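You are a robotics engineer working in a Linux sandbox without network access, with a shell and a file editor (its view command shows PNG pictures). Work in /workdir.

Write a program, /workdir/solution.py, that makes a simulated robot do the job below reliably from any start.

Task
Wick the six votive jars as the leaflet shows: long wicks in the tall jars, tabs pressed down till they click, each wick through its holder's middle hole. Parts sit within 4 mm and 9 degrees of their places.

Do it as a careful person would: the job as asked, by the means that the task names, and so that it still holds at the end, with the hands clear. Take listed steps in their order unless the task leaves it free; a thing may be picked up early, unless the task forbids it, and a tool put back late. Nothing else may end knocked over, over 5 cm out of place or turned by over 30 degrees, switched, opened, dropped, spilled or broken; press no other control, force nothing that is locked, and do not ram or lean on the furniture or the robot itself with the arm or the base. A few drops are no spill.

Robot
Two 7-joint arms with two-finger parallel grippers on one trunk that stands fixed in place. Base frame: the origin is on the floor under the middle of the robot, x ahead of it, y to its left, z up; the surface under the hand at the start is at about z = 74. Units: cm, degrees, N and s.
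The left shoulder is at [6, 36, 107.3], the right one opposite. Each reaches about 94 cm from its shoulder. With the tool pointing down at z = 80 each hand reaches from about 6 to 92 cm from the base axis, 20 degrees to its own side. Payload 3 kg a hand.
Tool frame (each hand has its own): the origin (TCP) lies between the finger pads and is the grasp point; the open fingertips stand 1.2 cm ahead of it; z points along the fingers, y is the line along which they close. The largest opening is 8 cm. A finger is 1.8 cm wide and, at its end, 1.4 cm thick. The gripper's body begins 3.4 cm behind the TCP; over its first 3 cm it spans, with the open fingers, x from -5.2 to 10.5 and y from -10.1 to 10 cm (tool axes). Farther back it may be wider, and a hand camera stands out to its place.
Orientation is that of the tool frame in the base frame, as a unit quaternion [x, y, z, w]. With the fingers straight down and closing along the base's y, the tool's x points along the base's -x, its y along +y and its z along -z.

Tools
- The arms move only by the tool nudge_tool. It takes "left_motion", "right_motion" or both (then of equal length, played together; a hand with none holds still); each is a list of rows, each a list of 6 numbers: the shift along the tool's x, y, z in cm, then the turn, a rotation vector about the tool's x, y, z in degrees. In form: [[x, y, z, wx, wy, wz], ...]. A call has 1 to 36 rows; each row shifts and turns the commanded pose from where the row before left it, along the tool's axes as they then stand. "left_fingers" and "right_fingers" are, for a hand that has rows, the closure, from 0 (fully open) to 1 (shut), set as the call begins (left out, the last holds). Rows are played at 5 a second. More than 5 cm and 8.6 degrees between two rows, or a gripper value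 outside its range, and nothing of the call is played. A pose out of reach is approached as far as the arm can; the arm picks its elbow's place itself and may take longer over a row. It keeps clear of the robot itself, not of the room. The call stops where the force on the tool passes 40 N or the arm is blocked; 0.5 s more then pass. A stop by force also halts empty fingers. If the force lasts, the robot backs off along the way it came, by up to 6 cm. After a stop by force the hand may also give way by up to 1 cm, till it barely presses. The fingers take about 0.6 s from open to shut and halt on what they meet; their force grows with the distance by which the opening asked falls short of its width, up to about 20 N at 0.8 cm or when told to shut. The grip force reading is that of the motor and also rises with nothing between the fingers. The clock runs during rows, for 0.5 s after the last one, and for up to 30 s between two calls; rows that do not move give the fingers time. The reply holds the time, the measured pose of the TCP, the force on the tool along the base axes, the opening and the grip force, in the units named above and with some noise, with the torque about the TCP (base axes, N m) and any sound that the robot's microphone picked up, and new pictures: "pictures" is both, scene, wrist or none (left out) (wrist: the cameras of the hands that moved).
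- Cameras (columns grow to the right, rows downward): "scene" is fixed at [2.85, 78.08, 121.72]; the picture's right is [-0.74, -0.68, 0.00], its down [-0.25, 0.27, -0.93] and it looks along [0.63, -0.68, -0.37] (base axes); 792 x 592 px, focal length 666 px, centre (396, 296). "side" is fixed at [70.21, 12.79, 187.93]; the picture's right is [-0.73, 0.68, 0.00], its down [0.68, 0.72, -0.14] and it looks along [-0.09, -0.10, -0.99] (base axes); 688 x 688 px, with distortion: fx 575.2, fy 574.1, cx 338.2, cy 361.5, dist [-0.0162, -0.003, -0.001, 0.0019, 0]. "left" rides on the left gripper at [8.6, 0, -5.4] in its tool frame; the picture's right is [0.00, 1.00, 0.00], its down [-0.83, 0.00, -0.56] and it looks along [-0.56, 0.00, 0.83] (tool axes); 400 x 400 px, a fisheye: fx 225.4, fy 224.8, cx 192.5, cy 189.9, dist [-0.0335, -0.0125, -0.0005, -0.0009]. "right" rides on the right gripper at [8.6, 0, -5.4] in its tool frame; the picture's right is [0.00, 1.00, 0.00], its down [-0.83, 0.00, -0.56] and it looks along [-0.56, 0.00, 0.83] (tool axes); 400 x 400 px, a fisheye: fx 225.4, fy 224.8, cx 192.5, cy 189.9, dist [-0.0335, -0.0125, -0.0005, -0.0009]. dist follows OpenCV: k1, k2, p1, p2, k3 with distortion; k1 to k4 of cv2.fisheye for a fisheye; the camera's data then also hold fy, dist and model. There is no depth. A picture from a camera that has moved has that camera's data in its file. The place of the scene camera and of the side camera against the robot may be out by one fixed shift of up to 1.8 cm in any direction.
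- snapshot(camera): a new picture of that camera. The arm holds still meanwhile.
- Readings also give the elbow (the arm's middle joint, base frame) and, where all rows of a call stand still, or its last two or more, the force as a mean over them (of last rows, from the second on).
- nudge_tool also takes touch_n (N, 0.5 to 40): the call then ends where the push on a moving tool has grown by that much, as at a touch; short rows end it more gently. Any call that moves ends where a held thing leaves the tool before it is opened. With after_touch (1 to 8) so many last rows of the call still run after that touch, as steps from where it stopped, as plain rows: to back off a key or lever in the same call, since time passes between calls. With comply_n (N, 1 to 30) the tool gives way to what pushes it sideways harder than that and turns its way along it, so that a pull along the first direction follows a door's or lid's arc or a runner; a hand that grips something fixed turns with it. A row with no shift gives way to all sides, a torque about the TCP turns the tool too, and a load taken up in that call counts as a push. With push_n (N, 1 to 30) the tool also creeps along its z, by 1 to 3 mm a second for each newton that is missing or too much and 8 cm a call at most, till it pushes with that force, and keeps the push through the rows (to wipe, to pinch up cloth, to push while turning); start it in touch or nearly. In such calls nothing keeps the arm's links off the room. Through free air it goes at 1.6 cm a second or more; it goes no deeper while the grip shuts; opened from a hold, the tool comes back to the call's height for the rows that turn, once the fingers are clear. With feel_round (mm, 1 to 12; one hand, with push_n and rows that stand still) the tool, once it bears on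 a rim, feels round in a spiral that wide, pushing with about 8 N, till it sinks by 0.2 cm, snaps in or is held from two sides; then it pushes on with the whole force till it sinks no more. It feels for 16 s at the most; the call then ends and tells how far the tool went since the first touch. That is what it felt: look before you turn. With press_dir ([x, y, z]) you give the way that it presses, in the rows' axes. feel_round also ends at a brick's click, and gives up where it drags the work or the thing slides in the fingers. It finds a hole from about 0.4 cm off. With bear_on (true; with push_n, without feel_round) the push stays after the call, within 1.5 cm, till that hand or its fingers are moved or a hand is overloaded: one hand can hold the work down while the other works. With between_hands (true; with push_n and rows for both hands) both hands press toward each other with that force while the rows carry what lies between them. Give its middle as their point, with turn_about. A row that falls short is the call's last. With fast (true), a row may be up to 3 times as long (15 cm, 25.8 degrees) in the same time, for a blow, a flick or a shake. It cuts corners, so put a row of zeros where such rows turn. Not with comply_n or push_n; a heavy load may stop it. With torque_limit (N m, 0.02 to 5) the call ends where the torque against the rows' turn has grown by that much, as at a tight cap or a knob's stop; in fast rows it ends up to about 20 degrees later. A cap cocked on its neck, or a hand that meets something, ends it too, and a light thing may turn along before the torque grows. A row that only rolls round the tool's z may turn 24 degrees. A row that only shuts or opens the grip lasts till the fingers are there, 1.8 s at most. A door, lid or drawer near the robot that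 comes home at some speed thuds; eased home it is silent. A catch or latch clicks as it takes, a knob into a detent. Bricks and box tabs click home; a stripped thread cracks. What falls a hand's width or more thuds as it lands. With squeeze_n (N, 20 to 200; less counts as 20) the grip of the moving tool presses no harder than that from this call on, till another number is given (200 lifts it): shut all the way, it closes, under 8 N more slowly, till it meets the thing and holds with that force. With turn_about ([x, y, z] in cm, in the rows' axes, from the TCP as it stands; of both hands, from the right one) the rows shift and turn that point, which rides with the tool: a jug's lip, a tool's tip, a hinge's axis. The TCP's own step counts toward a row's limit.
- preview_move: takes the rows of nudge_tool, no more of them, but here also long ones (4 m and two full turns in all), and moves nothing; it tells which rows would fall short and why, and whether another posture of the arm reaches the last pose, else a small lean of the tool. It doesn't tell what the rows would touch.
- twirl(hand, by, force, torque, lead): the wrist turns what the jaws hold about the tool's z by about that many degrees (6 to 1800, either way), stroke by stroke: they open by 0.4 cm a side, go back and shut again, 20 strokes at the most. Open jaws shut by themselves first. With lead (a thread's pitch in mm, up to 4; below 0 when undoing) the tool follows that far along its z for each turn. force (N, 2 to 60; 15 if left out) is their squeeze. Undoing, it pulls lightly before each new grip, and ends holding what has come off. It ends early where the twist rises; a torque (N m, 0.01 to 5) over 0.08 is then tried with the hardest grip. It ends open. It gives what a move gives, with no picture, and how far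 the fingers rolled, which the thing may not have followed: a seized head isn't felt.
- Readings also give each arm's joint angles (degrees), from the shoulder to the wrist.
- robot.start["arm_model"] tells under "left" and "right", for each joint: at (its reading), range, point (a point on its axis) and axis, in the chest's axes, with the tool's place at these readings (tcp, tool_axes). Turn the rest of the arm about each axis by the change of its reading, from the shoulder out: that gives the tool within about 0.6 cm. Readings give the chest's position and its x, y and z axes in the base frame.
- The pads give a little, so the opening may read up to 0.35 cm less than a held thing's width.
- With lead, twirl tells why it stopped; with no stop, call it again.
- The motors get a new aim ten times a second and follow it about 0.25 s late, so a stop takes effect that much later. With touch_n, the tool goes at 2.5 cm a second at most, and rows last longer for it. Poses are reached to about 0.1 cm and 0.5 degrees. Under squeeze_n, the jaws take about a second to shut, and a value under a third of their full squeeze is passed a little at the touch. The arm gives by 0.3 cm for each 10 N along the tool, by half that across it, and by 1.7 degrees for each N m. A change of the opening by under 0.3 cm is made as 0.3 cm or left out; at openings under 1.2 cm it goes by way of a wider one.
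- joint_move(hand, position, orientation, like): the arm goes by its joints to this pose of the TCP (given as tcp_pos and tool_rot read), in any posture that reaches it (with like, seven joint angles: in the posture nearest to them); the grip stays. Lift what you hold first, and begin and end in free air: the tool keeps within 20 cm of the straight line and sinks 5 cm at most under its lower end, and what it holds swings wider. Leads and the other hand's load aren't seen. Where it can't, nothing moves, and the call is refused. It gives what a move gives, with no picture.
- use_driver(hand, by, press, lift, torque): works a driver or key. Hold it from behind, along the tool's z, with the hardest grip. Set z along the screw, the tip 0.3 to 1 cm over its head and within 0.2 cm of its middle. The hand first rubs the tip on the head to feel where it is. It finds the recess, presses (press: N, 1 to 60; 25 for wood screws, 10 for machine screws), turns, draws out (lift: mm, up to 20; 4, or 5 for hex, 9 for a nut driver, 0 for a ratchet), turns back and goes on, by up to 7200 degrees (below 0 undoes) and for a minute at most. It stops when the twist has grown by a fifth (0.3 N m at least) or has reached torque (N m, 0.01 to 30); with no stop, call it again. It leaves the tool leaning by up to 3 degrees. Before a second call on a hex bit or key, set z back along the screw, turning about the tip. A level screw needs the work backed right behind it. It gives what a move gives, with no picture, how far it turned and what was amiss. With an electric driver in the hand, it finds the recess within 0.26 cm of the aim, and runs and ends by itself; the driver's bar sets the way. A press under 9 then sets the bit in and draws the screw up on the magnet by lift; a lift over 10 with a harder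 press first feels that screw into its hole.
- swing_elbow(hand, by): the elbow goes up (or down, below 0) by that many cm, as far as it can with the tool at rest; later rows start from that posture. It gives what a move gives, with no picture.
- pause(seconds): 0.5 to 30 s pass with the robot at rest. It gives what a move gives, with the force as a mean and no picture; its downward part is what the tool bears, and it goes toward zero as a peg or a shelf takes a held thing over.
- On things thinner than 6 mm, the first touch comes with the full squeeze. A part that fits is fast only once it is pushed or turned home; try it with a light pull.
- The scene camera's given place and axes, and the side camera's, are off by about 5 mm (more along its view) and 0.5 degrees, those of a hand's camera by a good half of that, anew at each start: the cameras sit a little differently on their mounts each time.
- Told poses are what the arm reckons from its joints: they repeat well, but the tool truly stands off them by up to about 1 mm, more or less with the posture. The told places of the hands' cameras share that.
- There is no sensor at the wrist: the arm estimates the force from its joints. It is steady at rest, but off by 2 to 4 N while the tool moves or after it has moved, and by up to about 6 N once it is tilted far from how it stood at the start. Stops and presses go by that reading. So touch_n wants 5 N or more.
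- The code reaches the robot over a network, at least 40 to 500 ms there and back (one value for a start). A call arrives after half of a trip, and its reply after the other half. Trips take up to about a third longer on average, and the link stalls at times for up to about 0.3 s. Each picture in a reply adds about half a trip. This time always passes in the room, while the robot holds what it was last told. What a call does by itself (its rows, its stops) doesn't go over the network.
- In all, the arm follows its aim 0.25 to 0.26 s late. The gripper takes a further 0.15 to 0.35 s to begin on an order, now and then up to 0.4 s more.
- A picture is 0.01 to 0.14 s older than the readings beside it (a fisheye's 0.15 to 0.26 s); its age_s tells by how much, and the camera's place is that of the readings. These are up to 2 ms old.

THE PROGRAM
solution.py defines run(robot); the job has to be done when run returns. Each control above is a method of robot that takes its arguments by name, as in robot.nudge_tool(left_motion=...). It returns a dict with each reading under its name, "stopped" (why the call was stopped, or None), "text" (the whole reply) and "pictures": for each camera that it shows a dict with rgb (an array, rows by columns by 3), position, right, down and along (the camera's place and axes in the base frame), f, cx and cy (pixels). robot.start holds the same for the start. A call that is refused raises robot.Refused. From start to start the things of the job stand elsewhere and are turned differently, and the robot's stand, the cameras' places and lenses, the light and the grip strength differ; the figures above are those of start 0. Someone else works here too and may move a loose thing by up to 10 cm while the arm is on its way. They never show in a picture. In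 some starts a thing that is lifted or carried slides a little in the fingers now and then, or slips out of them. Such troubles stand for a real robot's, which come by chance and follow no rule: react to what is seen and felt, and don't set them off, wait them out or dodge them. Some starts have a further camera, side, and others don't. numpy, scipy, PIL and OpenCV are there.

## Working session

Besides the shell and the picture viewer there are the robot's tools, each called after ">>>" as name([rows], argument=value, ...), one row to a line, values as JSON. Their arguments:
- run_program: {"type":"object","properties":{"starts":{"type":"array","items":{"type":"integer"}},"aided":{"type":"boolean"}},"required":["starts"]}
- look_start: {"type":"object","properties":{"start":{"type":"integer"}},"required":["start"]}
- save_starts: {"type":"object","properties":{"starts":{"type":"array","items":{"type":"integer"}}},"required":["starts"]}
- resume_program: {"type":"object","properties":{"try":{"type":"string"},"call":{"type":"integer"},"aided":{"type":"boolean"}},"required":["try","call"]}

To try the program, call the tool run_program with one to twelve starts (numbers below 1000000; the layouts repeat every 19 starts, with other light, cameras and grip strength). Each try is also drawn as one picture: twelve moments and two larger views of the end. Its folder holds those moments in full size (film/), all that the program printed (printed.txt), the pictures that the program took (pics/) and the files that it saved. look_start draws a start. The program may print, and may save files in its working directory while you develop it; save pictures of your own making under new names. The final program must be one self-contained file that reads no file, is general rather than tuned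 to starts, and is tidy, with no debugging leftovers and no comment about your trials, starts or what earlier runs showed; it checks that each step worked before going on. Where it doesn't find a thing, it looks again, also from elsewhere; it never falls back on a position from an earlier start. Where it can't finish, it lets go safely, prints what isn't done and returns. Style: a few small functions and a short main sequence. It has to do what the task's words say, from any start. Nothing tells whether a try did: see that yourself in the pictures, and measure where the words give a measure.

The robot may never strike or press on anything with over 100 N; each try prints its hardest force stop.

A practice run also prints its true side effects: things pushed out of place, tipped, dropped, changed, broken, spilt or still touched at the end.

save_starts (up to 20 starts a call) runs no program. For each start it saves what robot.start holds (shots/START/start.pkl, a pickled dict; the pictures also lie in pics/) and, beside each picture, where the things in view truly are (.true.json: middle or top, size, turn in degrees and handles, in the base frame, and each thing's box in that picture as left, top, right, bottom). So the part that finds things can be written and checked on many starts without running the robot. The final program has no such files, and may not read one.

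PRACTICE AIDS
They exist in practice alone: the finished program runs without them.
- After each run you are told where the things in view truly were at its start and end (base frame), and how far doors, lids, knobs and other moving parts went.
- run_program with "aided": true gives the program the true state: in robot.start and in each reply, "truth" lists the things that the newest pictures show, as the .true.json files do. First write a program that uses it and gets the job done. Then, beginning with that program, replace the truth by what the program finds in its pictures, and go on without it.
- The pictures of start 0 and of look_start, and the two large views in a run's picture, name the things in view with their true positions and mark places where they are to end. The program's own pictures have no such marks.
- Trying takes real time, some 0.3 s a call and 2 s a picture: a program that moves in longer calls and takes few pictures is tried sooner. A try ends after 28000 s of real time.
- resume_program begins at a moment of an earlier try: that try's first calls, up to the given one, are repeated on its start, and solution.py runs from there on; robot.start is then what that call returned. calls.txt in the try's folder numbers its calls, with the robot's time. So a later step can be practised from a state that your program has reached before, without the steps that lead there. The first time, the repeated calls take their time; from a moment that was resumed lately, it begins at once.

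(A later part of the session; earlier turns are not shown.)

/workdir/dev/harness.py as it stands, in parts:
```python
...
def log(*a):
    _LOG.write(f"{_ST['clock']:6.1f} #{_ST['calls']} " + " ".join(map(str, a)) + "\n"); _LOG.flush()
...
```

```bash
cd /workdir; cat > dev/ev.sh <<'E'
#!/bin/bash
# ev.sh RUN : events
grep -E "DROP|SEARCHED|SETBACK|SETDOWN|VERDICT|PICK|DONE" /workdir/runs/$1/log.txt | grep -v "stops so far" | sed -E 's/ +/ /g' | awk '/PICK/{p=$0; if(t){print; next}} /DONE/{if(t)print; t=0; next} /DROP/{if(!t)print p; t=1; next} /SETBACK a part slipped/{t=1; print $1,$2,"slip"; next} /PICK/{next} {t=1; print}' | cut -c1-${2:-175}
E
chmod +x dev/ev.sh; for s in 19 27 28; do echo == $s; dev/ev.sh 011_start$s; done
```

```text
== 19
 165.1 #65 PICK left <tall jar [78.53 29.86 77.9 ] y0 l0 s0.59 | err [ 0.03 -0.14 -0. ]> (0, 0, -0.8) [78.53 29.86 81. 0. 0. ] gap 8.0 cost 0.1
176.1 #72 slip
 226.9 #85 SEARCHED <tall jar [79.48 16.52 76.93] y-14 l92 s0.36 | err [-0.22 0.12 0.03] tilt90>
 226.9 #86 PICK left <tall jar [79.48 16.52 76.93] y-14 l92 s0.36 | err [-0.22 0.12 0.03] tilt90> (0, 0, -4.5) [ 78.92 16.73 76.95 -20.57 0. ] gap 8.0 cost 1.2
 241.8 #92 SETDOWN <tall jar [66. 28. 76.9] y0 l90 s0.00 | err [-13.7 11.6 0. ] tilt90> -180
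 261.8 #104 PICK left <tall jar [66.24 26.94 76.9 ] y-1 l90 s0.34 | err [-0.06 0.14 0. ] tilt90> (0, 0, -0.8) [63.12 26.99 77.04 -0.94 10. ] gap 8.0 cost 1.3
 279.0 #111 SETDOWN <tall jar [64. 28. 77.9] y0 l0 s0.00 | err [-2.4 1.1 1. ] tilt90> -90
 294.8 #122 PICK left <tall jar [63.9 27.79 77.9 ] y0 l0 s0.75 | err [-0.1 -0.31 -0. ]> (0, 0, -0.8) [ 63.9 27.79 81. -15. 0. ] gap 8.0 cost 0.1
 320.1 #138 DONE seat_jar
 394.3 #190 PICK left <short jar [68.17 51.05 76.7 ] y0 l0 s0.47 | err [-0.03 -0.35 0. ]> (0, 0, -0.8) [68.17 51.05 78.6 15. 0. ] gap 8.0 cost 0.0
405.2 #198 slip
 456.7 #211 SEARCHED <short jar [69.23 34.83 76.73] y0 l1 s0.71 | err [-0.07 0.03 0.03]>
 456.7 #212 PICK left <short jar [69.23 34.83 76.73] y0 l1 s0.71 | err [-0.07 0.03 0.03]> (0, 0, -0.8) [69.21 34.84 78.63 0. 0. ] gap 8.0 cost 0.0
 483.2 #229 DONE seat_jar
 522.3 #248 PICK right <long wick [ 77.3 -17.12 79.75] y0 l0 s0.67 | err [-0.1 -0.02 0.05]> (0, 0, -0.7) [ 77.3 -17.12 84.3 15. 0. ] gap 2.41 cost 0.0
535.2 #257 slip
 577.7 #269 SEARCHED <long wick [ 73.2 -18.21 75.73] y-169 l108 s0.72 | err [-0. -0.01 0.13] tilt109>
 577.7 #270 PICK right <long wick [ 73.2 -18.21 75.73] y-169 l108 s0.72 | err [-0. -0.01 0.13] tilt109> (0, 0, -2) [ 70.56 -18.99 75.53 16.33 10. ] gap 2.41 cost 3.0
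 593.2 #276 SETDOWN <long wick [ 68. -10. 75.08] y0 l86 s0.00 | err [-5.2 8.2 -0.72] tilt108> 0
 617.3 #290 PICK left <long wick [67.62 -9.87 75.08] y0 l86 s0.70 | err [-0.28 -0.07 0.68] tilt94> (0, 0, -5) [67.74 -9.87 75.7 0.07 10. ] gap 2.41 cost 7.3
 638.1 #298 SETBACK the fingers didn't get hold of a long wick
1408.9 #519 SEARCHED nothing
1421.5 #522 PICK right <long wick [ 77.93 -13.15 79.75] y0 l0 s0.65 | err [-0.17 -0.05 0.05]> (0, 0, -0.7) [ 77.93 -13.15 84.3 15. 0. ] gap 2.41 cost 0.3
1438.7 #531 slip
1483.1 #544 SEARCHED <long wick [ 67.74 -11.71 74.55] y167 l94 s0.67 | err [ 0.04 -0.11 0.15] tilt94>
1483.1 #545 PICK right <long wick [ 67.74 -11.71 74.55] y167 l94 s0.67 | err [ 0.04 -0.11 0.15] tilt94> (0, 0, -5) [ 67.89 -11.75 75.6 -14.81 30. ] gap 2.41 cost 7.5
1494.7 #551 SETDOWN <long wick [62. -8. 78.75] y0 l0 s0.00 | err [-5.7 3.6 4.25] tilt94> -60
1510.5 #561 PICK right <long wick [61.78 -8.58 78.75] y0 l0 s0.58 | err [ 0.08 -0.78 0.05]> (0, 0, -0.7) [61.78 -8.58 83.3 30. 0. ] gap 2.41 cost 0.0
1531.7 #573 DONE press_wick
1575.0 #586 SEARCHED <long wick [80.33 -9.41 75.79] y65 l109 s0.72 | err [-0.07 -0.21 0.09] tilt110>
1575.0 #587 PICK right <long wick [80.33 -9.41 75.79] y65 l109 s0.72 | err [-0.07 -0.21 0.09] tilt110> (0, 0, -5) [80.13 -9.71 76.51 57.68 10. ] gap 2.41 cost 3.5
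1592.6 #594 SETDOWN <long wick [ 68. -10. 75.08] y-90 l86 s0.00 | err [-12.4 -0.8 -0.62] tilt110> 90
1616.1 #608 PICK left <long wick [67.81 -9.67 75.08] y-90 l86 s0.45 | err [-0.09 0.03 0.68] tilt94> (0, 0, -5) [ 67.81 -9.79 75.7 -89.91 10. ] gap 2.41 cost 6.8
1635.9 #616 SETBACK the fingers didn't get hold of a long wick
1755.2 #652 SEARCHED <long wick [69.74 -9.7 74.5 ] y107 l93 s0.69 | err [ 0.04 -0.1 0.1 ] tilt94>
1766.7 #656 PICK left <long wick [69.74 -9.7 74.5 ] y107 l93 s0.69 | err [ 0.04 -0.1 0.1 ] tilt94> (0, 0, -5) [ 69.77 -9.82 75.5 -74.78 20. ] gap 2.41 cost 9.7
1784.4 #663 SETDOWN <long wick [62. 28. 78.75] y0 l0 s0.00 | err [ 0.1 25.7 -1.75]> 45
1801.7 #672 SETBACK a long wick isn't where it was let go
1843.7 #685 SEARCHED <long wick [61.74 27.89 78.91] y-0 l0 s0.54 | err [-0.06 -0.01 0.21]>
1843.7 #686 PICK left <long wick [61.74 27.89 78.91] y-0 l0 s0.54 | err [-0.06 -0.01 0.21]> (0, 0, -0.7) [ 61.75 27.92 83.46 -15. 0. ] gap 2.41 cost 0.1
1866.9 #699 DONE press_wick
2126.5 #846 PICK left <holder [ 55.65 -15.75 76.45] y-158 l0 s0.00 | err [-0.05 -0.05 -0.05] dy0> (0, 0, -0.1) [ 55.65 -15.75 77.7 22.04 0. ] gap 2.6 cost 1.1
2146.3 #855 slip
2203.9 #868 SEARCHED <holder [58.83 -9.58 74.45] y34 l0 s0.78 | err [-0.07 0.02 -0.05] dy-0>
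2241.2 #880 VERDICT [('small wick holder', [58.9, -9.6, 74.5], np.float64(12.39), 34.0, 0)]
== 27
 209.3 #72 SETBACK a tall jar isn't where it was
 259.1 #85 SEARCHED <tall jar [64.72 43.28 77.9 ] y0 l1 s0.73 | err [-0.18 -0.12 -0. ]>
 259.1 #86 PICK left <tall jar [64.72 43.28 77.9 ] y0 l1 s0.73 | err [-0.18 -0.12 -0. ]> (0, 0, -0.8) [64.74 43.31 80.99 0. 0. ] gap 8.0 cost 0.1
275.1 #93 slip
 321.6 #106 SEARCHED <tall jar [64.88 43.53 77.92] y-0 l1 s0.75 | err [-0.22 -0.07 0.02]>
 321.6 #107 PICK left <tall jar [64.88 43.53 77.92] y-0 l1 s0.75 | err [-0.22 -0.07 0.02]> (0, 0, -0.8) [64.9 43.56 81.02 -0. 0. ] gap 8.0 cost 0.1
 349.7 #123 DONE seat_jar
 510.3 #212 PICK left <long wick [64.2 -6.79 79.75] y0 l0 s0.68 | err [0. 0.11 0.05]> (0, 0, -0.7) [ 64.2 -6.79 84.3 -30. 0. ] gap 2.41 cost 0.4
531.5 #221 slip
 579.2 #234 SEARCHED <long wick [63.7 -5.65 81.19] y-0 l1 s0.61 | err [-0.2 -0.05 0.29]>
 579.2 #235 PICK left <long wick [63.7 -5.65 81.19] y-0 l1 s0.61 | err [-0.2 -0.05 0.29]> (0, 0, -0.7) [ 63.77 -5.64 85.74 -30. 0. ] gap 2.41 cost 0.1
 606.8 #248 DONE press_wick
 641.4 #266 PICK right <short wick [ 59.5 -26.27 78.55] y0 l0 s0.65> (0, 0, -0.7) [ 59.5 -26.27 81.9 15. 0. ] gap 2.41 cost 0.4
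655.7 #273 slip
 704.4 #286 SEARCHED <short wick [ 59.49 -26.33 78.82] y0 l1 s0.66>
 704.4 #287 PICK right <short wick [ 59.49 -26.33 78.82] y0 l1 s0.66> (0, 0, -0.7) [ 59.52 -26.36 82.17 15. 0. ] gap 2.41 cost 0.1
 734.1 #301 DONE press_wick
 776.2 #320 PICK left <short wick [ 61.4 -18.49 78.55] y0 l0 s0.70> (0, 0, -0.7) [ 61.4 -18.49 81.9 -45. 0. ] gap 2.41 cost 1.4
798.1 #329 slip
 846.0 #342 SEARCHED <short wick [ 55.83 -13.9 74.48] y155 l94 s0.69>
 870.5 #346 PICK right <short wick [ 55.83 -13.9 74.48] y155 l94 s0.69> (0, 0, -0.7) [ 52.97 -12.91 75.32 -19.08 10. ] gap 2.41 cost 7.0
 886.4 #352 SETDOWN <short wick [76. -2. 75.] y0 l86 s0.00> 0
 901.2 #364 SETBACK a pose is out of reach
 914.6 #369 SETBACK a pose is out of reach
 914.6 #371 SETBACK a pose is out of reach
 914.6 #373 SETBACK a pose is out of reach
 914.6 #374 PICK right <short wick [75.21 -2.21 75. ] y-0 l86 s0.70> (0, 0, -0.7) [72.1 -2.19 75.93 -0.38 20. ] gap 2.41 cost 1.9
 938.3 #382 SETBACK the fingers didn't get hold of a short wick
 980.1 #395 SEARCHED <short wick [75.8 -2.2 74.52] y169 l93 s0.67>
 980.1 #397 SETBACK a pose is out of reach
 980.1 #399 SETBACK a pose is out of reach
 980.1 #401 SETBACK a pose is out of reach
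 980.1 #403 SETBACK a pose is out of reach
 996.8 #407 PICK left <short wick [75.8 -2.2 74.52] y169 l93 s0.67> (0, 0, -0.7) [ 72.81 -2.22 75.43 -179.69 -38. ] gap 2.41 cost 12.1
1015.6 #414 SETDOWN <short wick [76. -2. 77.55] y0 l0 s0.00> 0
1039.1 #425 SETBACK a short wick isn't where it was let go
1081.1 #439 SEARCHED <short wick [75.86 -2. 77.63] y-0 l0 s0.53>
1094.7 #443 PICK right <holder [ 42.31 -19.43 76.45] y166 l0 s0.00 | err [ 0.01 0.07 -0.05] dy-1> (0, 0, -0.1) [ 42.31 -19.43 77.7 -13.53 0. ] gap 2.6 cost 0.8
1130.2 #461 DONE thread_holder
1143.8 #465 PICK left <holder [46.33 -2.71 76.45] y166 l0 s0.00 | err [ 0.03 -0.01 -0.05] dy-1> (0, 0, -0.1) [ 46.33 -2.71 77.7 -13.53 0. ] gap 2.6 cost 0.8
1163.5 #474 slip
1222.1 #487 SEARCHED <holder [50.33 5.11 74.45] y176 l180 s0.69 | err [-0.17 -0.09 -0.05] dy1 tilt180>
1222.1 #488 PICK left <holder [45.32 -6.89 76.45] y166 l0 s0.00 | err [ 0.02 0.01 -0.05] dy-1> (0, 0, -0.1) [ 45.32 -6.89 77.7 -13.53 0. ] gap 2.6 cost 0.5
1258.2 #506 DONE thread_holder
1258.2 #507 PICK left <holder [ 44.32 -11.07 76.45] y166 l0 s0.00 | err [ 0.02 0.03 -0.05] dy-1> (0, 0, -0.1) [ 44.32 -11.07 77.7 -13.53 0. ] gap 2.6 cost 0.5
1270.2 #514 slip
1329.0 #527 SEARCHED <holder [48.27 -1.7 75.55] y171 l2 s0.82 | err [-0.13 0. -0.05] dy-0 tilt2>
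1329.0 #528 PICK left <holder [ 43.31 -15.25 76.45] y166 l0 s0.00 | err [ 0.01 0.05 -0.05] dy-1> (0, 0, -0.1) [ 43.31 -15.25 77.7 -13.53 0. ] gap 2.6 cost 0.4
1367.4 #546 DONE thread_holder
1393.5 #556 SETDOWN <holder [58. 0. 74.45] y45 l0 s0.00 | err [ 7.5 -5.2 -0.05] dy50 tilt180> 45
1398.2 #558 slip
1451.1 #571 SEARCHED <holder [56.74 -0.02 74.45] y31 l0 s0.75 | err [ 0.04 0.08 -0.05] dy-0>
1451.1 #572 PICK right <holder [56.74 -0.02 74.45] y31 l0 s0.75 | err [ 0.04 0.08 -0.05] dy-0> (-2, 0, -0.1) [55.08 -1.02 75.93 30.99 20. ] gap 3.0 cost 5.4
1466.5 #578 SETDOWN <holder [58. 0. 74.45] y135 l0 s0.00 | err [ 1.2 0.1 -0.05] dy-76> 135
1496.8 #592 PICK left <holder [58.1 -0. 74.45] y136 l0 s0.78 | err [ 0. 0.1 -0.05] dy-0> (0, 0, -0.1) [ 58.23 -0.13 75.84 -44.44 -10. ] gap 2.6 cost 1.0
1534.4 #611 DONE thread_holder
1546.6 #618 SETDOWN <holder [40. 12. 74.45] y0 l0 s0.00 | err [-10.2 0.6 -5.65] dy2> 0
1561.0 #629 PICK left <holder [40. 11.9 74.45] y0 l0 s0.69 | err [-0.1 0. -0.05] dy0> (0, 0, -0.1) [39.82 11.9 75.84 0.29 10. ] gap 2.6 cost 1.0
1590.0 #647 DONE thread_holder
1650.7 #673 VERDICT [('small wick holder', [50.5, 5.2, 74.5], np.float64(6.48), -5.0, 180)]
== 28
 183.7 #83 PICK left <tall jar [53.24 50.2 77.9 ] y0 l0 s0.69 | err [-0.16 -0. -0. ]> (0, 0, -0.8) [53.24 50.2 81. 15. 0. ] gap 8.0 cost 0.0
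194.7 #91 slip
 247.8 #104 SEARCHED <tall jar [59.57 38.5 78.8 ] y2 l26 s0.69 | err [-0.13 -0.1 0.1 ] tilt25>
 247.8 #105 PICK left <tall jar [59.57 38.5 78.8 ] y2 l26 s0.69 | err [-0.13 -0.1 0.1 ] tilt25> (0, 0, -0.8) [ 59.09 39.85 81.83 -70.64 20. ] gap 8.0 cost 2.1
 258.0 #111 SETDOWN <tall jar [56. 44. 77.9] y0 l0 s0.00 | err [-3.7 5.4 -0.8] tilt25> -30
 271.1 #123 PICK left <tall jar [56.01 43.91 77.9 ] y0 l0 s0.77 | err [-0.19 0.01 -0. ]> (0, 0, -0.8) [56.01 43.91 81. 0. 0. ] gap 8.0 cost 0.1
 292.3 #138 DONE seat_jar
 404.1 #205 PICK right <long wick [69.94 0.29 79.75] y0 l0 s0.56 | err [ 0.04 -0.11 0.05]> (0, 0, -0.7) [69.94 0.29 84.3 30. 0. ] gap 2.41 cost 0.0
416.7 #214 slip
 539.5 #249 SEARCHED <long wick [67.18 4.29 81.17] y-0 l0 s0.64 | err [-0.12 0.09 0.27]>
 550.9 #253 PICK right <long wick [67.18 4.29 81.17] y-0 l0 s0.64 | err [-0.12 0.09 0.27]> (0, 0, -0.7) [67.18 4.32 85.72 30. 0. ] gap 2.41 cost 0.3
 579.0 #267 DONE press_wick
 628.8 #288 PICK right <short wick [ 74.51 -15.07 78.55] y0 l0 s0.67> (0, 0, -0.7) [ 74.51 -15.07 81.9 15. 0. ] gap 2.41 cost 0.3
644.8 #296 slip
 688.9 #309 SEARCHED <short wick [ 74.49 -15.04 78.83] y-0 l1 s0.62>
 688.9 #310 PICK right <short wick [ 74.49 -15.04 78.83] y-0 l1 s0.62> (0, 0, -0.7) [ 74.5 -15.02 82.18 15. 0. ] gap 2.41 cost 0.0
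 717.5 #324 DONE press_wick
 958.4 #445 PICK left <holder [50.74 -5.91 76.45] y-153 l0 s0.00 | err [ 0.04 -0.11 -0.05] dy-0> (0, 0, -0.1) [50.74 -5.91 77.7 26.86 0. ] gap 2.6 cost 1.2
976.5 #454 slip
1030.3 #467 SEARCHED <holder [51.99 -0.2 75.66] y13 l2 s0.80 | err [-0.11 0. -0.04] dy-0 tilt0>
1030.3 #468 PICK left <holder [52.68 -9.75 76.45] y-153 l0 s0.00 | err [ 0.08 -0.05 -0.05] dy-0> (0, 0, -0.1) [52.68 -9.75 77.7 26.86 0. ] gap 2.6 cost 0.8
1064.3 #487 DONE thread_holder
1077.1 #494 SETDOWN <holder [58. 6. 74.45] y90 l0 s0.00 | err [ 5.9 6.1 -1.25] dy76> -90
1093.1 #505 PICK left <holder [57.84 5.89 74.45] y91 l0 s0.80 | err [-0.16 -0.11 -0.05] dy-0> (0, 0, -0.1) [ 57.84 5.95 75.93 -89.09 -20. ] gap 2.6 cost 2.0
1119.0 #523 DONE thread_holder
1136.7 #530 VERDICT [('small wick holder', [46.4, 25.4, 80.1], np.float64(0.4), 108.0, 0)]
```

```bash
cd /workdir; for s in 25 30; do echo == $s; dev/ev.sh 011_start$s 165 | head -48; done
```

```text
== 25
 186.7 #83 SETBACK a tall jar isn't where it was
 231.9 #96 SEARCHED <tall jar [60.36 62.27 77.92] y-0 l0 s0.75 | err [ 0.16 -0.03 0.02]>
 231.9 #97 PICK left <tall jar [60.36 62.27 77.92] y-0 l0 s0.75 | err [ 0.16 -0.03 0.02]> (0, 0, -0.8) [60.33 62.28 81.02 30. 0. ] gap 8.0 cost 0.0
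247.7 #105 slip
 291.5 #118 SEARCHED <tall jar [59.31 41.55 77.92] y0 l1 s0.75 | err [0.11 0.05 0.02]>
 291.5 #119 PICK left <tall jar [59.31 41.55 77.92] y0 l1 s0.75 | err [0.11 0.05 0.02]> (0, 0, -0.8) [59.27 41.52 81.02 -0. 0. ] gap 8.0 cost 0.1
 317.0 #135 DONE seat_jar
 368.3 #158 PICK left <short jar [40.25 46.65 76.7 ] y0 l0 s0.60 | err [-0.15 -0.15 0. ]> (0, 0, -0.8) [40.25 46.65 78.6 15. 0. ] gap 8.0 cost 0.3
378.7 #166 slip
 428.5 #179 SEARCHED <short jar [40.58 46.69 76.7 ] y0 l0 s0.69 | err [ 0.08 -0.01 0. ]>
 428.5 #180 PICK left <short jar [40.58 46.69 76.7 ] y0 l0 s0.69 | err [ 0.08 -0.01 0. ]> (0, 0, -0.8) [40.58 46.69 78.6 15. 0. ] gap 8.0 cost 0.0
 454.7 #196 DONE seat_jar
 510.0 #229 PICK right <long wick [ 47.58 -10.91 79.75] y0 l0 s0.72 | err [0.08 0.09 0.05]> (0, 0, -0.7) [ 47.58 -10.91 84.3 30. 0. ] gap 2.41 cost 0.0
521.4 #238 slip
 566.4 #250 SEARCHED <long wick [ 47.52 -11. 79.95] y0 l0 s0.65 | err [0.02 0.1 0.25]>
 566.4 #251 PICK right <long wick [ 47.52 -11. 79.95] y0 l0 s0.65 | err [0.02 0.1 0.25]> (0, 0, -0.7) [ 47.54 -11.01 84.5 30. 0. ] gap 2.41 cost 0.0
 590.9 #264 DONE press_wick
 712.8 #329 PICK right <holder [ 36.04 -19.42 76.45] y179 l0 s0.00 | err [ 0.04 0.08 -0.05] dy0> (0, 0, -0.1) [ 36.04 -19.42 77.7 -0.6 0. ] gap 2.6 cost 0.4
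725.6 #338 slip
 804.9 #358 SEARCHED <holder [ 35.64 -13.2 77.35] y39 l0 s0.50 | err [-0.36 2. 0.85] dy40>
 804.9 #359 PICK right <holder [ 35.64 -13.2 77.35] y39 l0 s0.50 | err [-0.36 2. 0.85] dy40> (0, 0, -0.1) [ 35.64 -13.2 78.6 39.22 0. ] gap 2.6 cost 0.0
 819.1 #366 SETBACK the fingers didn't get hold of a holder
 890.8 #386 SEARCHED <holder [ 37.19 -11.75 77.35] y-35 l180 s0.48 | err [ 1.49 -0.95 0.85] dy-34 tilt0>
 929.2 #389 PICK left <holder [ 37.19 -11.75 77.35] y-35 l180 s0.48 | err [ 1.49 -0.95 0.85] dy-34 tilt0> (-3.8, 0, -0.6) [ 33.72 -9.32 78.45 -214.93 -70. ] gap 3.55
 950.3 #397 SETBACK the fingers didn't get hold of a holder
1005.4 #411 SEARCHED <holder [ 38.48 -12.25 77.35] y-23 l180 s0.47 | err [-2.42 1.45 1.45] dy-25 tilt20>
1047.4 #415 PICK right <holder [ 38.48 -12.25 77.35] y-23 l180 s0.47 | err [-2.42 1.45 1.45] dy-25 tilt20> (-3.8, 0, -0.6) [ 34.57 -10.61 78.45 157.25 -70. ] gap 3.5
1065.6 #423 SETBACK the fingers didn't get hold of a holder
1120.1 #436 SEARCHED <holder [ 34.18 -23.76 77.35] y-177 l180 s0.52 | err [-1.72 0.04 0.85] dy4 tilt0>
1156.7 #440 SETBACK a pose is out of reach
1156.7 #441 PICK left <holder [ 34.18 -23.76 77.35] y-177 l180 s0.52 | err [-1.72 0.04 0.85] dy4 tilt0> (3.8, 0, -0.6) [ 29.98 -23.95 78.58 -177.36 -60. ] gap 3.55 c
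1208.2 #449 SETBACK the fingers didn't get hold of a holder
1440.2 #511 SEARCHED <holder [ 36.79 -12.13 77.35] y-24 l180 s0.46 | err [ 1.09 -1.33 0.85] dy-23 tilt0>
1478.5 #514 PICK left <holder [ 36.79 -12.13 77.35] y-24 l180 s0.46 | err [ 1.09 -1.33 0.85] dy-23 tilt0> (-3.8, 0, -0.6) [ 32.9 -10.44 78.45 -203.56 -70. ] gap 3.55
1498.3 #522 SETBACK the fingers didn't get hold of a holder
1578.1 #543 SEARCHED <holder [ 38.52 -12.23 77.35] y-23 l180 s0.46 | err [-2.38 1.47 1.45] dy-25 tilt20>
1620.1 #547 PICK right <holder [ 38.52 -12.23 77.35] y-23 l180 s0.46 | err [-2.38 1.47 1.45] dy-25 tilt20> (-3.8, 0, -0.6) [ 34.6 -10.6 78.45 157.39 -70. ] gap 3.55 
1638.2 #555 SETBACK the fingers didn't get hold of a holder
1694.3 #568 SEARCHED <holder [ 34.2 -23.77 77.35] y-177 l180 s0.51 | err [-1.7 0.03 0.85] dy4 tilt0>
1694.3 #569 PICK right <holder [ 34.2 -23.77 77.35] y-177 l180 s0.51 | err [-1.7 0.03 0.85] dy4 tilt0> (-3.8, 0, -0.6) [ 38.3 -23.58 78.65 2.67 -52. ] gap 3.55 cost 
1737.5 #576 SETBACK the fingers didn't get hold of a holder
1814.3 #596 SEARCHED <holder [ 36.51 -12.06 77.35] y-24 l180 s0.46 | err [ 0.81 -1.26 0.85] dy-23 tilt0>
1814.3 #597 PICK right <holder [ 36.51 -12.06 77.35] y-24 l180 s0.46 | err [ 0.81 -1.26 0.85] dy-23 tilt0> (3.8, 0, -0.6) [ 40.35 -13.76 78.58 -23.83 -60. ] gap 3.55
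1855.7 #604 SETBACK the fingers didn't get hold of a holder
1905.4 #617 SEARCHED <holder [ 34.17 -23.67 77.35] y-2 l180 s0.52 | err [-1.73 0.13 0.85] dy-1 tilt0>
1905.4 #618 PICK right <holder [ 34.17 -23.67 77.35] y-2 l180 s0.52 | err [-1.73 0.13 0.85] dy-1 tilt0> (3.8, 0, -0.6) [ 38.28 -23.82 78.65 -2.1 -52. ] gap 3.55 cost
1947.8 #625 SETBACK the fingers didn't get hold of a holder
1994.2 #638 SEARCHED <holder [ 36.48 -12.08 77.35] y-24 l180 s0.46 | err [ 0.78 -1.28 0.85] dy-23 tilt0>
== 30
 205.8 #80 PICK left <tall jar [48.91 66.64 77.9 ] y0 l0 s0.71 | err [-0.29 0.04 -0. ]> (0, 0, -0.8) [48.91 66.64 81. 30. 0. ] gap 8.0 cost 0.1
220.6 #88 slip
 279.1 #101 SEARCHED <tall jar [49.55 65.39 77.73] y-0 l0 s0.74 | err [-0.05 -0.01 -0.17]>
 279.1 #102 PICK left <tall jar [49.55 65.39 77.73] y-0 l0 s0.74 | err [-0.05 -0.01 -0.17]> (0, 0, -0.8) [49.57 65.39 80.83 30. 0. ] gap 8.0 cost 0.0
 311.3 #118 DONE seat_jar
 370.6 #151 PICK left <short jar [61.24 68.01 76.7 ] y0 l0 s0.66 | err [-0.36 -0.09 0. ]> (0, 0, -0.8) [61.24 68.01 78.6 30. 0. ] gap 8.0 cost 0.0
386.4 #159 slip
 442.5 #172 SEARCHED <short jar [58.87 53.28 76.7 ] y0 l0 s0.71 | err [-0.03 -0.12 0. ]>
 442.5 #173 PICK left <short jar [58.87 53.28 76.7 ] y0 l0 s0.71 | err [-0.03 -0.12 0. ]> (0, 0, -0.8) [58.87 53.28 78.6 15. 0. ] gap 8.0 cost 0.0
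 472.0 #188 DONE seat_jar
 479.9 #191 PICK right <long wick [ 68.93 -14.57 79.75] y0 l0 s0.67 | err [0.03 0.13 0.05]> (0, 0, -0.7) [ 68.93 -14.57 84.3 15. 0. ] gap 2.41 cost 0.3
499.6 #199 slip
 547.7 #211 SEARCHED <long wick [62.11 -8.53 74.62] y160 l92 s0.64 | err [0.11 0.07 0.22] tilt94>
 547.7 #212 PICK right <long wick [62.11 -8.53 74.62] y160 l92 s0.64 | err [0.11 0.07 0.22] tilt94> (0, 0, -0.7) [ 58.1 -7.5 75.49 165.64 -30. ] gap 2.41 cost 9.7
 570.7 #219 SETDOWN <long wick [ 82. -12. 78.75] y0 l0 s0.00 | err [12.3 -1.3 -0.95]> 75
 589.7 #230 PICK right <long wick [ 81.97 -11.88 78.75] y0 l0 s0.54 | err [-0.03 -0.08 0.05]> (0, 0, -0.7) [ 81.85 -11.91 83.44 15. 10. ] gap 2.41 cost 0.7
 615.6 #242 DONE press_wick
 615.6 #243 PICK right <long wick [ 69.73 -10.59 79.75] y0 l0 s0.65 | err [0.03 0.11 0.05]> (0, 0, -0.7) [ 69.62 -10.66 84.44 30. 10. ] gap 2.41 cost 0.7
629.8 #252 slip
 679.5 #264 SEARCHED <long wick [62.75 -4.78 74.64] y180 l93 s0.64 | err [0.05 0.02 0.24] tilt94>
 679.5 #265 PICK right <long wick [62.75 -4.78 74.64] y180 l93 s0.64 | err [0.05 0.02 0.24] tilt94> (0, 0, -0.7) [ 58.63 -4.42 75.44 175.03 -30. ] gap 2.41 cost 10.6
 702.8 #272 SETDOWN <long wick [62. -2. 78.75] y0 l0 s0.00 | err [-0.7 2.8 4.25] tilt93> 75
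 732.3 #285 PICK left <long wick [62.01 -1.67 78.75] y0 l0 s0.50 | err [0.01 0.13 0.05]> (0, 0, -0.7) [ 62.01 -1.67 83.3 -30. 0. ] gap 2.41 cost 0.3
 765.5 #299 DONE press_wick
780.2 #308 slip
 822.7 #321 SEARCHED <long wick [70.38 -6.93 80.05] y-0 l1 s0.58 | err [-0.02 -0.03 0.35] tilt0>
 822.7 #322 PICK left <long wick [70.38 -6.93 80.05] y-0 l1 s0.58 | err [-0.02 -0.03 0.35] tilt0> (0, 0, -0.7) [ 70.28 -6.95 84.6 -30. 0. ] gap 2.41 cost 0.6
 852.1 #335 DONE press_wick
 921.8 #367 PICK right <short wick [ 68.2 -18.48 78.55] y0 l0 s0.60> (0, 0, -0.7) [ 67.95 -18.55 82.14 15. 20. ] gap 2.41 cost 1.3
936.6 #376 slip
 987.7 #389 SEARCHED <short wick [ 62.96 -11.32 74.64] y178 l95 s0.66>
 987.7 #390 PICK right <short wick [ 62.96 -11.32 74.64] y178 l95 s0.66> (0, 0, -5) [ 64.28 -11.4 75.4 -3.6 10. ] gap 2.41 cost 4.3
1010.6 #396 SETDOWN <short wick [62. -6. 75.] y0 l86 s0.00> 0
1024.4 #407 PICK right <short wick [61.78 -6. 75. ] y0 l86 s0.67> (0, 0, -0.7) [58.81 -6.01 75.83 0.12 10. ] gap 2.41 cost 1.0
1037.0 #414 SETBACK the fingers didn't get hold of a short wick
1082.4 #427 SEARCHED <short wick [61.97 -6.01 74.72] y180 l92 s0.62>
1106.2 #431 PICK left <short wick [61.97 -6.01 74.72] y180 l92 s0.62> (0, 0, -0.7) [58.97 -6. 75.49 -0.17 10. ] gap 2.41 cost 4.3
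1128.3 #439 SETBACK the fingers didn't get hold of a short wick
1341.2 #496 SEARCHED <short wick [62.06 -6.5 74.56] y-169 l93 s0.61>
1341.2 #497 PICK right <short wick [62.06 -6.5 74.56] y-169 l93 s0.61> (0, 0, -0.7) [ 59.07 -6.23 75.32 174.88 -10. ] gap 2.41 cost 6.8
1379.7 #505 SETBACK the fingers didn't get hold of a short wick
1743.0 #599 SEARCHED <short wick [61.85 -4.11 74.52] y-156 l94 s0.69>
1743.0 #600 PICK left <short wick [61.85 -4.11 74.52] y-156 l94 s0.69> (0, 0, -0.7) [ 59.24 -5.27 75.49 -155.92 -30. ] gap 2.41 cost 10.5
1762.0 #606 SETDOWN <short wick [62. -2. 75.] y0 l86 s0.00> -180
1790.6 #620 PICK right <holder [ 49.83 -23.07 76.45] y177 l0 s0.00 | err [ 0.03 0.13 -0.05] dy-0> (0, 0, -0.1) [ 49.83 -23.07 77.7 -3.39 0. ] gap 2.6 cost 0.6
1806.8 #628 slip
1866.8 #641 SEARCHED <holder [ 50.53 -12.4 77.35] y-50 l180 s0.49 | err [-0.07 -2.1 0.85] dy-47 tilt0>
1905.7 #645 SETBACK a pose is out of reach
```

```bash
cd /workdir; for s in 16 24 26; do echo == $s; dev/ev.sh 011_start$s 150 | grep -v "DONE" | sed -E 's/ \(0, 0, / (/; s/SETBACK/SB/; s/SEARCHED/FOUND/' | head -44; done
```

```text
== 16
 277.6 #118 SB a short jar isn't where it was
 327.8 #131 FOUND <short jar [33.31 40.3 76.7 ] y0 l0 s0.69 | err [-0.09 0. 0. ]>
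 327.8 #132 PICK left <short jar [33.31 40.3 76.7 ] y0 l0 s0.69 | err [-0.09 0. 0. ]> (-0.8) [ 33.4 40.33 78.84 15. -20. ] gap 8.0 cost 1.3
 396.9 #167 PICK right <long wick [ 63.29 -13.62 79.75] y0 l0 s0.72 | err [-0.01 -0.12 0.05]> (-0.7) [ 63.29 -13.62 84.3 30. 0. ] gap 2.41 cost 
413.5 #174 slip
 464.8 #187 FOUND <long wick [ 63.2 -13.6 79.86] y0 l1 s0.66 | err [-0.1 -0.1 0.16]>
 464.8 #188 PICK right <long wick [ 63.2 -13.6 79.86] y0 l1 s0.66 | err [-0.1 -0.1 0.16]> (-0.7) [ 63.18 -13.55 84.41 30. 0. ] gap 2.41 cost 0.1
 494.4 #202 PICK right <long wick [63.91 -9.62 79.75] y0 l0 s0.71 | err [ 0.01 -0.02 0.05]> (-0.7) [63.91 -9.62 84.3 30. 0. ] gap 2.41 cost 0.1
508.2 #210 slip
 558.3 #222 FOUND <long wick [68.03 -7.09 75.67] y46 l105 s0.68 | err [-0.07 -0.19 0.17] tilt108>
 558.3 #223 PICK right <long wick [68.03 -7.09 75.67] y46 l105 s0.68 | err [-0.07 -0.19 0.17] tilt108> (-2) [ 69.85 -4.98 75.6 49.28 -10. ] gap 
 575.4 #229 SETDOWN <long wick [ 76. -10. 75.08] y0 l86 s0.00 | err [ 7.9 -3.1 -0.52] tilt107> 180
 596.2 #240 PICK right <long wick [ 76.01 -10.04 75.08] y-0 l86 s0.62 | err [-0.09 -0.04 0.68] tilt94> (-0.7) [ 71.85 -10.03 76. -0.11 10. ] gap
 618.9 #248 SB the fingers didn't get hold of a long wick
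 663.1 #261 FOUND <long wick [ 76.18 -10.07 74.64] y174 l92 s0.67 | err [ 0.08 -0.07 0.24] tilt94>
 663.1 #262 PICK right <long wick [ 76.18 -10.07 74.64] y174 l92 s0.67 | err [ 0.08 -0.07 0.24] tilt94> (-3.5) [ 74.8 -10.06 75.57 -0.37 20. ] g
 679.0 #269 SB the fingers didn't get hold of a long wick
 722.8 #282 FOUND <long wick [ 75.97 -12.39 74.6 ] y140 l92 s0.69 | err [ 0.07 -0.19 0.2 ] tilt94>
 722.8 #283 PICK right <long wick [ 75.97 -12.39 74.6 ] y140 l92 s0.69 | err [ 0.07 -0.19 0.2 ] tilt94> (-5) [ 76.09 -12.43 75.59 -20.22 20. ] g
 735.5 #289 SETDOWN <long wick [ 76. -12. 78.75] y0 l0 s0.00 | err [0.1 0.3 4.35] tilt94> -90
 753.8 #300 SB a pose is out of reach
 753.8 #302 SB a pose is out of reach
 753.8 #303 PICK right <long wick [ 75.73 -12.15 78.75] y0 l0 s0.61 | err [-0.37 -1.05 0.05]> (-0.7) [ 75.73 -12.15 83.3 -15. 0. ] gap 2.41 cost
 785.3 #317 PICK right <long wick [64.46 -5.61 79.75] y0 l0 s0.65 | err [-0.04 -0.01 0.05]> (-0.7) [64.46 -5.61 84.3 30. 0. ] gap 2.41 cost 0.0
800.8 #326 slip
 851.3 #339 FOUND <long wick [60.52 -7.35 75.9 ] y-157 l108 s0.73 | err [ 0.12 -0.05 0.2 ] tilt110>
 863.3 #343 PICK left <long wick [60.52 -7.35 75.9 ] y-157 l108 s0.73 | err [ 0.12 -0.05 0.2 ] tilt110> (-2) [ 57.94 -8.43 75.78 -157.25 -52. ] 
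 883.2 #350 SETDOWN <long wick [56. 0. 78.75] y0 l0 s0.00 | err [-4.4 7.2 3.05] tilt111> 60
 910.4 #362 SB a long wick isn't where it was let go
 958.2 #375 FOUND <long wick [56.03 0. 78.75] y0 l0 s0.56 | err [-0.17 0. 0.05]>
 970.4 #379 PICK right <long wick [56.03 0. 78.75] y0 l0 s0.56 | err [-0.17 0. 0.05]> (-0.7) [56.03 0. 83.3 45. 0. ] gap 2.41 cost 0.4
1002.2 #394 PICK right <short wick [ 61.65 -25.58 78.55] y0 l0 s0.68> (-0.7) [ 61.65 -25.58 81.9 15. 0. ] gap 2.41 cost 0.0
1016.7 #402 slip
1068.4 #415 FOUND <short wick [ 61.69 -25.5 78.76] y-0 l1 s0.70>
1068.4 #416 PICK right <short wick [ 61.69 -25.5 78.76] y-0 l1 s0.70> (-0.7) [ 61.65 -25.46 82.11 15. 0. ] gap 2.41 cost 0.0
1103.9 #430 PICK right <short wick [ 62.22 -21.58 78.55] y0 l0 s0.69> (-0.7) [ 62.22 -21.58 81.9 15. 0. ] gap 2.41 cost 0.0
1119.0 #438 slip
1170.8 #451 FOUND <short wick [ 62.14 -21.51 78.84] y-0 l0 s0.68>
1170.8 #452 PICK right <short wick [ 62.14 -21.51 78.84] y-0 l0 s0.68> (-0.7) [ 62.13 -21.51 82.19 15. 0. ] gap 2.41 cost 0.0
1232.0 #481 PICK right <holder [ 39.51 -24.24 76.45] y171 l0 s0.00 | err [-0.09 -0.14 -0.05] dy-0> (-0.1) [ 39.51 -24.24 77.7 -9.48 0. ] gap 2.6
1248.7 #490 slip
1309.1 #503 FOUND <holder [ 39.35 -22.75 76.45] y175 l0 s0.83 | err [-0.05 -0.15 -0.05] dy0>
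1309.1 #504 PICK right <holder [ 40.92 -15.76 76.45] y171 l0 s0.00 | err [ 0.02 -0.06 -0.05] dy-0> (-0.1) [ 40.92 -15.76 77.7 -9.48 0. ] gap 2.6
1909.5 #675 FOUND <holder [ 39.44 -21.21 77.35] y-167 l180 s0.47 | err [0.04 1.39 0.85] dy18 tilt0>
== 24
 332.1 #99 FOUND <tall jar [62.49 32.57 77.9 ] y0 l0 s0.72 | err [-0.11 -0.13 -0. ]>
 332.1 #100 PICK left <tall jar [62.49 32.57 77.9 ] y0 l0 s0.72 | err [-0.11 -0.13 -0. ]> (-0.8) [62.49 32.57 81. 0. 0. ] gap 8.0 cost 0.0
 835.0 #242 FOUND <tall jar [45.78 55.32 77.71] y0 l1 s0.70 | err [-0.02 -0.08 -0.19]>
 835.0 #243 PICK left <tall jar [45.78 55.32 77.71] y0 l1 s0.70 | err [-0.02 -0.08 -0.19]> (-0.8) [45.79 55.29 80.81 30. 0. ] gap 8.0 cost 0.0
 864.0 #263 SB a jar didn't go into its pocket
 864.0 #263 SETDOWN <tall jar [54. 34. 77.9] y0 l0 s0.00 | err [ 0.6 25.6 -2.1] tilt6> 0
 890.4 #280 PICK left <tall jar [54.76 33.99 77.9 ] y0 l0 s0.76 | err [-0.04 -0.11 -0. ]> (-0.8) [54.76 33.99 81. -0. 0. ] gap 8.0 cost 0.0
1538.7 #458 FOUND <tall jar [43.92 66.17 77.84] y-0 l0 s0.74 | err [-0.08 -0.03 -0.06]>
1538.7 #459 PICK left <tall jar [43.92 66.17 77.84] y-0 l0 s0.74 | err [-0.08 -0.03 -0.06]> (-0.8) [43.92 66.16 80.94 30. 0. ] gap 8.0 cost 0.1
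1635.6 #506 FOUND <short jar [42.84 28.49 76.7 ] y0 l0 s0.64 | err [-0.06 -0.11 0. ]>
1643.2 #509 PICK right <short jar [42.84 28.49 76.7 ] y0 l0 s0.64 | err [-0.06 -0.11 0. ]> (-0.8) [42.84 28.49 78.6 60. 0. ] gap 8.0 cost 0.3
1900.3 #579 FOUND <short jar [53.17 45.9 76.7 ] y0 l0 s0.65 | err [-0.03 -0.1 0. ]>
1900.3 #580 PICK left <short jar [53.17 45.9 76.7 ] y0 l0 s0.65 | err [-0.03 -0.1 0. ]> (-0.8) [53.17 45.9 78.6 15. 0. ] gap 8.0 cost 0.0
1963.7 #613 PICK right <long wick [ 62.71 -12.09 79.75] y0 l0 s0.73 | err [ 0.01 -0.09 0.05]> (-0.7) [ 62.71 -12.09 84.3 30. 0. ] gap 2.41 cost 
1976.3 #621 slip
2022.6 #634 FOUND <long wick [66.96 -9.23 75.66] y50 l107 s0.65 | err [-0.14 -0.13 0.16] tilt108>
2022.6 #635 PICK right <long wick [63.08 -8.04 79.75] y0 l0 s0.72 | err [ 0.08 -0.04 0.05]> (-0.7) [63.08 -8.04 84.3 30. 0. ] gap 2.41 cost 0.0
2057.6 #655 SETDOWN <long wick [ 74. -22. 75.08] y-135 l86 s0.00 | err [ 6.9 -12.9 -0.42] tilt108> 45
2070.7 #666 PICK right <long wick [ 74.21 -21.88 75.08] y-135 l86 s0.46 | err [0.01 0.02 0.68] tilt94> (-0.7) [ 76.96 -19.1 76. 45.37 10. ] gap 
2083.2 #672 SB the fingers didn't get hold of a long wick
2123.9 #685 FOUND <long wick [ 74.11 -22. 74.61] y51 l93 s0.67 | err [-0.09 -0.1 0.21] tilt94>
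2123.9 #686 PICK right <long wick [ 74.11 -22. 74.61] y51 l93 s0.67 | err [-0.09 -0.1 0.21] tilt94> (-5) [ 74.02 -22.09 75.61 45.72 -20. ] gap 2
2141.1 #692 SETDOWN <long wick [ 74. -22. 75.08] y0 l86 s0.00 | err [-0.2 -0.1 0.58] tilt94> 180
2159.2 #703 PICK right <long wick [ 74.19 -22.04 75.08] y0 l86 s0.58 | err [-0.11 -0.04 0.68] tilt94> (-0.7) [ 69.89 -22.06 76.1 0.25 20. ] gap 
2179.1 #712 SB the fingers didn't get hold of a long wick
2220.1 #725 FOUND <long wick [ 74.42 -22.07 74.63] y179 l92 s0.66 | err [ 0.12 -0.07 0.23] tilt94>
2220.1 #726 PICK right <long wick [ 74.42 -22.07 74.63] y179 l92 s0.66 | err [ 0.12 -0.07 0.23] tilt94> (-0.7) [ 70.25 -22.08 75.48 0.16 20. ] g
2231.4 #731 SETDOWN <long wick [ 74. -22. 78.75] y0 l0 s0.00 | err [-0.3 0.1 4.25] tilt93> -75
2247.0 #742 PICK right <long wick [ 73.8 -22.08 78.75] y0 l0 s0.46 | err [-0.2 -0.08 0.05]> (-0.7) [ 73.8 -22.08 83.3 15. 0. ] gap 2.41 cost 0.0
2323.8 #785 PICK right <short wick [ 62.18 -20.09 78.55] y0 l0 s0.70> (-0.7) [ 62.06 -20.13 82.04 15. 10. ] gap 2.41 cost 0.6
2335.8 #794 slip
2383.7 #807 FOUND <short wick [63.4 -3.67 77.76] y-0 l1 s0.66>
2395.4 #811 PICK left <short wick [63.4 -3.67 77.76] y-0 l1 s0.66> (-0.7) [ 63.41 -3.62 81.1 -30. 0. ] gap 2.41 cost 0.4
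2432.2 #828 PICK right <holder [ 52.19 -32.28 76.45] y-176 l0 s0.00 | err [-0.01 -0.08 -0.05] dy0> (-0.1) [ 52.19 -32.28 77.7 4.13 0. ] gap 2.6 
2445.0 #836 slip
2500.4 #849 FOUND <holder [ 53.33 -23.58 77.35] y-176 l180 s0.49 | err [1.73 0.12 0.85] dy-0 tilt0>
2537.4 #852 PICK left <holder [ 53.33 -23.58 77.35] y-176 l180 s0.49 | err [1.73 0.12 0.85] dy-0 tilt0> (3.8, 0, -0.6) [ 49.1 -23.86 78.45 -176.19 -70
2558.9 #860 SB the fingers didn't get hold of a holder
2612.9 #873 FOUND <holder [ 47.54 -25.43 75.65] y95 l176 s0.47 | err [-3.56 2.47 -1.15] dy86 tilt5>
2628.3 #877 PICK right <holder [ 51.88 -27.99 76.45] y-176 l0 s0.00 | err [-0.02 -0.09 -0.05] dy0> (-0.1) [ 51.88 -27.99 77.7 4.13 0. ] gap 2.6 
2672.9 #909 SB a holder didn't go over its wick
2672.9 #909 SETDOWN <holder [42. -2. 74.45] y45 l0 s0.00 | err [-8.7 8.8 -2.05] dy41> 45
2729.1 #929 PICK right <holder [ 47.54 -25.43 75.65] y95 l176 s0.47 | err [-4.06 -1.73 -0.85] dy-89 tilt0> (-3.8, 0, -0.6) [ 47.9 -29.75 77.34 -85.2 -
2740.5 #935 SETDOWN <holder [52. -2. 78.34] y180 l70 s0.00 | err [1.4 8.8 1.84] dy-4 tilt0> 0
== 26
 148.6 #50 PICK left <tall jar [44.43 47.96 77.9 ] y0 l0 s0.62 | err [ 0.03 0.06 -0. ]> (-0.8) [44.43 47.96 81. 15. 0. ] gap 8.0 cost 0.0
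163.9 #58 slip
 218.9 #71 FOUND <tall jar [45.98 37.8 77.91] y0 l1 s0.78 | err [-0.02 0.2 0.01]>
 218.9 #72 PICK left <tall jar [45.98 37.8 77.91] y0 l1 s0.78 | err [-0.02 0.2 0.01]> (-0.8) [45.95 37.77 81.01 0. 0. ] gap 8.0 cost 0.0
 303.8 #123 PICK left <short jar [59.89 33.55 76.7 ] y0 l0 s0.67 | err [-0.11 -0.05 0. ]> (-0.8) [59.89 33.55 78.6 0. 0. ] gap 8.0 cost 0.0
317.8 #131 slip
 372.4 #144 FOUND <short jar [56.72 32.58 76.7 ] y0 l0 s0.71 | err [-0.08 0.08 0. ]>
 372.4 #145 PICK left <short jar [56.72 32.58 76.7 ] y0 l0 s0.71 | err [-0.08 0.08 0. ]> (-0.8) [56.72 32.58 78.6 0. 0. ] gap 8.0 cost 0.0
 401.6 #161 PICK left <short jar [55.71 48.19 76.7 ] y0 l0 s0.60 | err [-0.09 0.09 0. ]> (-0.8) [55.71 48.19 78.6 15. 0. ] gap 8.0 cost 0.0
414.4 #169 slip
 466.9 #182 FOUND <short jar [57.37 42.52 76.7 ] y0 l0 s0.71 | err [-0.13 0.12 0. ]>
 466.9 #183 PICK left <short jar [57.37 42.52 76.7 ] y0 l0 s0.71 | err [-0.13 0.12 0. ]> (-0.8) [57.37 42.52 78.6 0. 0. ] gap 8.0 cost 0.1
 532.9 #219 PICK right <long wick [ 70.9 -17.26 79.75] y0 l0 s0.71 | err [-0.1 -0.06 0.05]> (-0.7) [ 70.9 -17.26 84.3 15. 0. ] gap 2.41 cost 0.3
551.5 #228 slip
 598.7 #241 FOUND <long wick [ 70.75 -21.47 76.37] y93 l89 s0.67 | err [-0.05 0.13 0.07] tilt90>
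 598.7 #242 PICK right <long wick [ 71.73 -13.42 79.75] y0 l0 s0.66 | err [-0.07 -0.12 0.05]> (-0.7) [ 71.73 -13.42 84.3 15. 0. ] gap 2.41 cost 
 624.8 #255 PICK right <long wick [72.59 -9.49 79.75] y0 l0 s0.58 | err [-0.01 -0.09 0.05]> (-0.7) [72.59 -9.49 84.3 30. 0. ] gap 2.41 cost 0.1
638.0 #264 slip
 684.8 #277 FOUND <long wick [71.51 -8.16 81.17] y-0 l1 s0.64 | err [-0.09 -0.06 0.27]>
 684.8 #278 PICK right <long wick [71.51 -8.16 81.17] y-0 l1 s0.64 | err [-0.09 -0.06 0.27]> (-0.7) [71.57 -8.13 85.72 30. 0. ] gap 2.41 cost 0.
 726.9 #301 SETDOWN <long wick [ 80. -32. 75.08] y90 l86 s0.00 | err [ 9.1 -10.6 -1.42] tilt88> 90
 740.7 #313 SB a pose is out of reach
 740.7 #315 SB a pose is out of reach
 740.7 #317 SB a pose is out of reach
 740.7 #318 PICK right <long wick [ 80.06 -31.71 75.08] y89 l86 s0.78 | err [-0.04 0.39 0.68] tilt94> (-0.7) [ 80.01 -36. 76.15 89.23 30. ] gap 
 757.8 #324 SB the fingers didn't get hold of a long wick
 802.0 #337 FOUND <long wick [ 80.06 -32.15 74.57] y-95 l93 s0.69 | err [-0.04 -0.05 0.17] tilt94>
 802.0 #338 PICK right <long wick [ 80.06 -32.15 74.57] y-95 l93 s0.69 | err [-0.04 -0.05 0.17] tilt94> (-5) [ 80.06 -32.18 75.58 -90.53 -52. ] 
 813.3 #344 SETDOWN <long wick [ 80. -36. 78.75] y0 l0 s0.00 | err [ 0. -4.2 4.15] tilt92> 0
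 830.8 #354 SB a long wick isn't where it was let go
 873.2 #367 FOUND <long wick [ 79.99 -36.04 78.82] y-0 l0 s0.57 | err [-0.11 -0.04 0.12]>
 873.2 #368 PICK right <long wick [ 79.99 -36.04 78.82] y-0 l0 s0.57 | err [-0.11 -0.04 0.12]> (-0.7) [ 79.99 -36.04 83.37 0. 0. ] gap 2.41 cost
 929.5 #396 PICK right <short wick [ 69.15 -25.1 78.55] y0 l0 s0.65> (-0.7) [ 69.15 -25.1 81.9 15. 0. ] gap 2.41 cost 0.1
944.9 #404 slip
 993.1 #417 FOUND <short wick [ 66.13 -24.54 75.86] y168 l115 s0.73>
 993.1 #418 PICK right <short wick [ 66.13 -24.54 75.86] y168 l115 s0.73> (-2) [ 64.53 -24.07 75.94 163.36 -20. ] gap 2.41 cost 3.4
1017.5 #425 SETDOWN <short wick [62. -8. 75.] y0 l86 s0.00> 180
1031.6 #436 PICK right <short wick [62.43 -8.19 75. ] y-1 l86 s0.52> (-0.7) [ 59.34 -8.13 75.98 178.87 -30. ] gap 2.41 cost 3.9
1044.6 #443 SB the fingers didn't get hold of a short wick
1613.3 #604 FOUND <short wick [79.32 -4.51 78.02] y-2 l153 s0.48>
1613.3 #605 PICK right <short wick [ 70.03 -21.24 78.55] y0 l0 s0.65> (-0.7) [ 70.03 -21.24 81.9 15. 0. ] gap 2.41 cost 0.0
1637.1 #607 SB a short wick isn't where it was
1679.7 #620 FOUND <short wick [61.85 -8.15 74.6 ] y179 l95 s0.68>
1679.7 #621 PICK right <short wick [61.85 -8.15 74.6 ] y179 l95 s0.68> (-3.5) [61.65 -8.15 75.49 -0.99 10. ] gap 2.41 cost 4.9
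```

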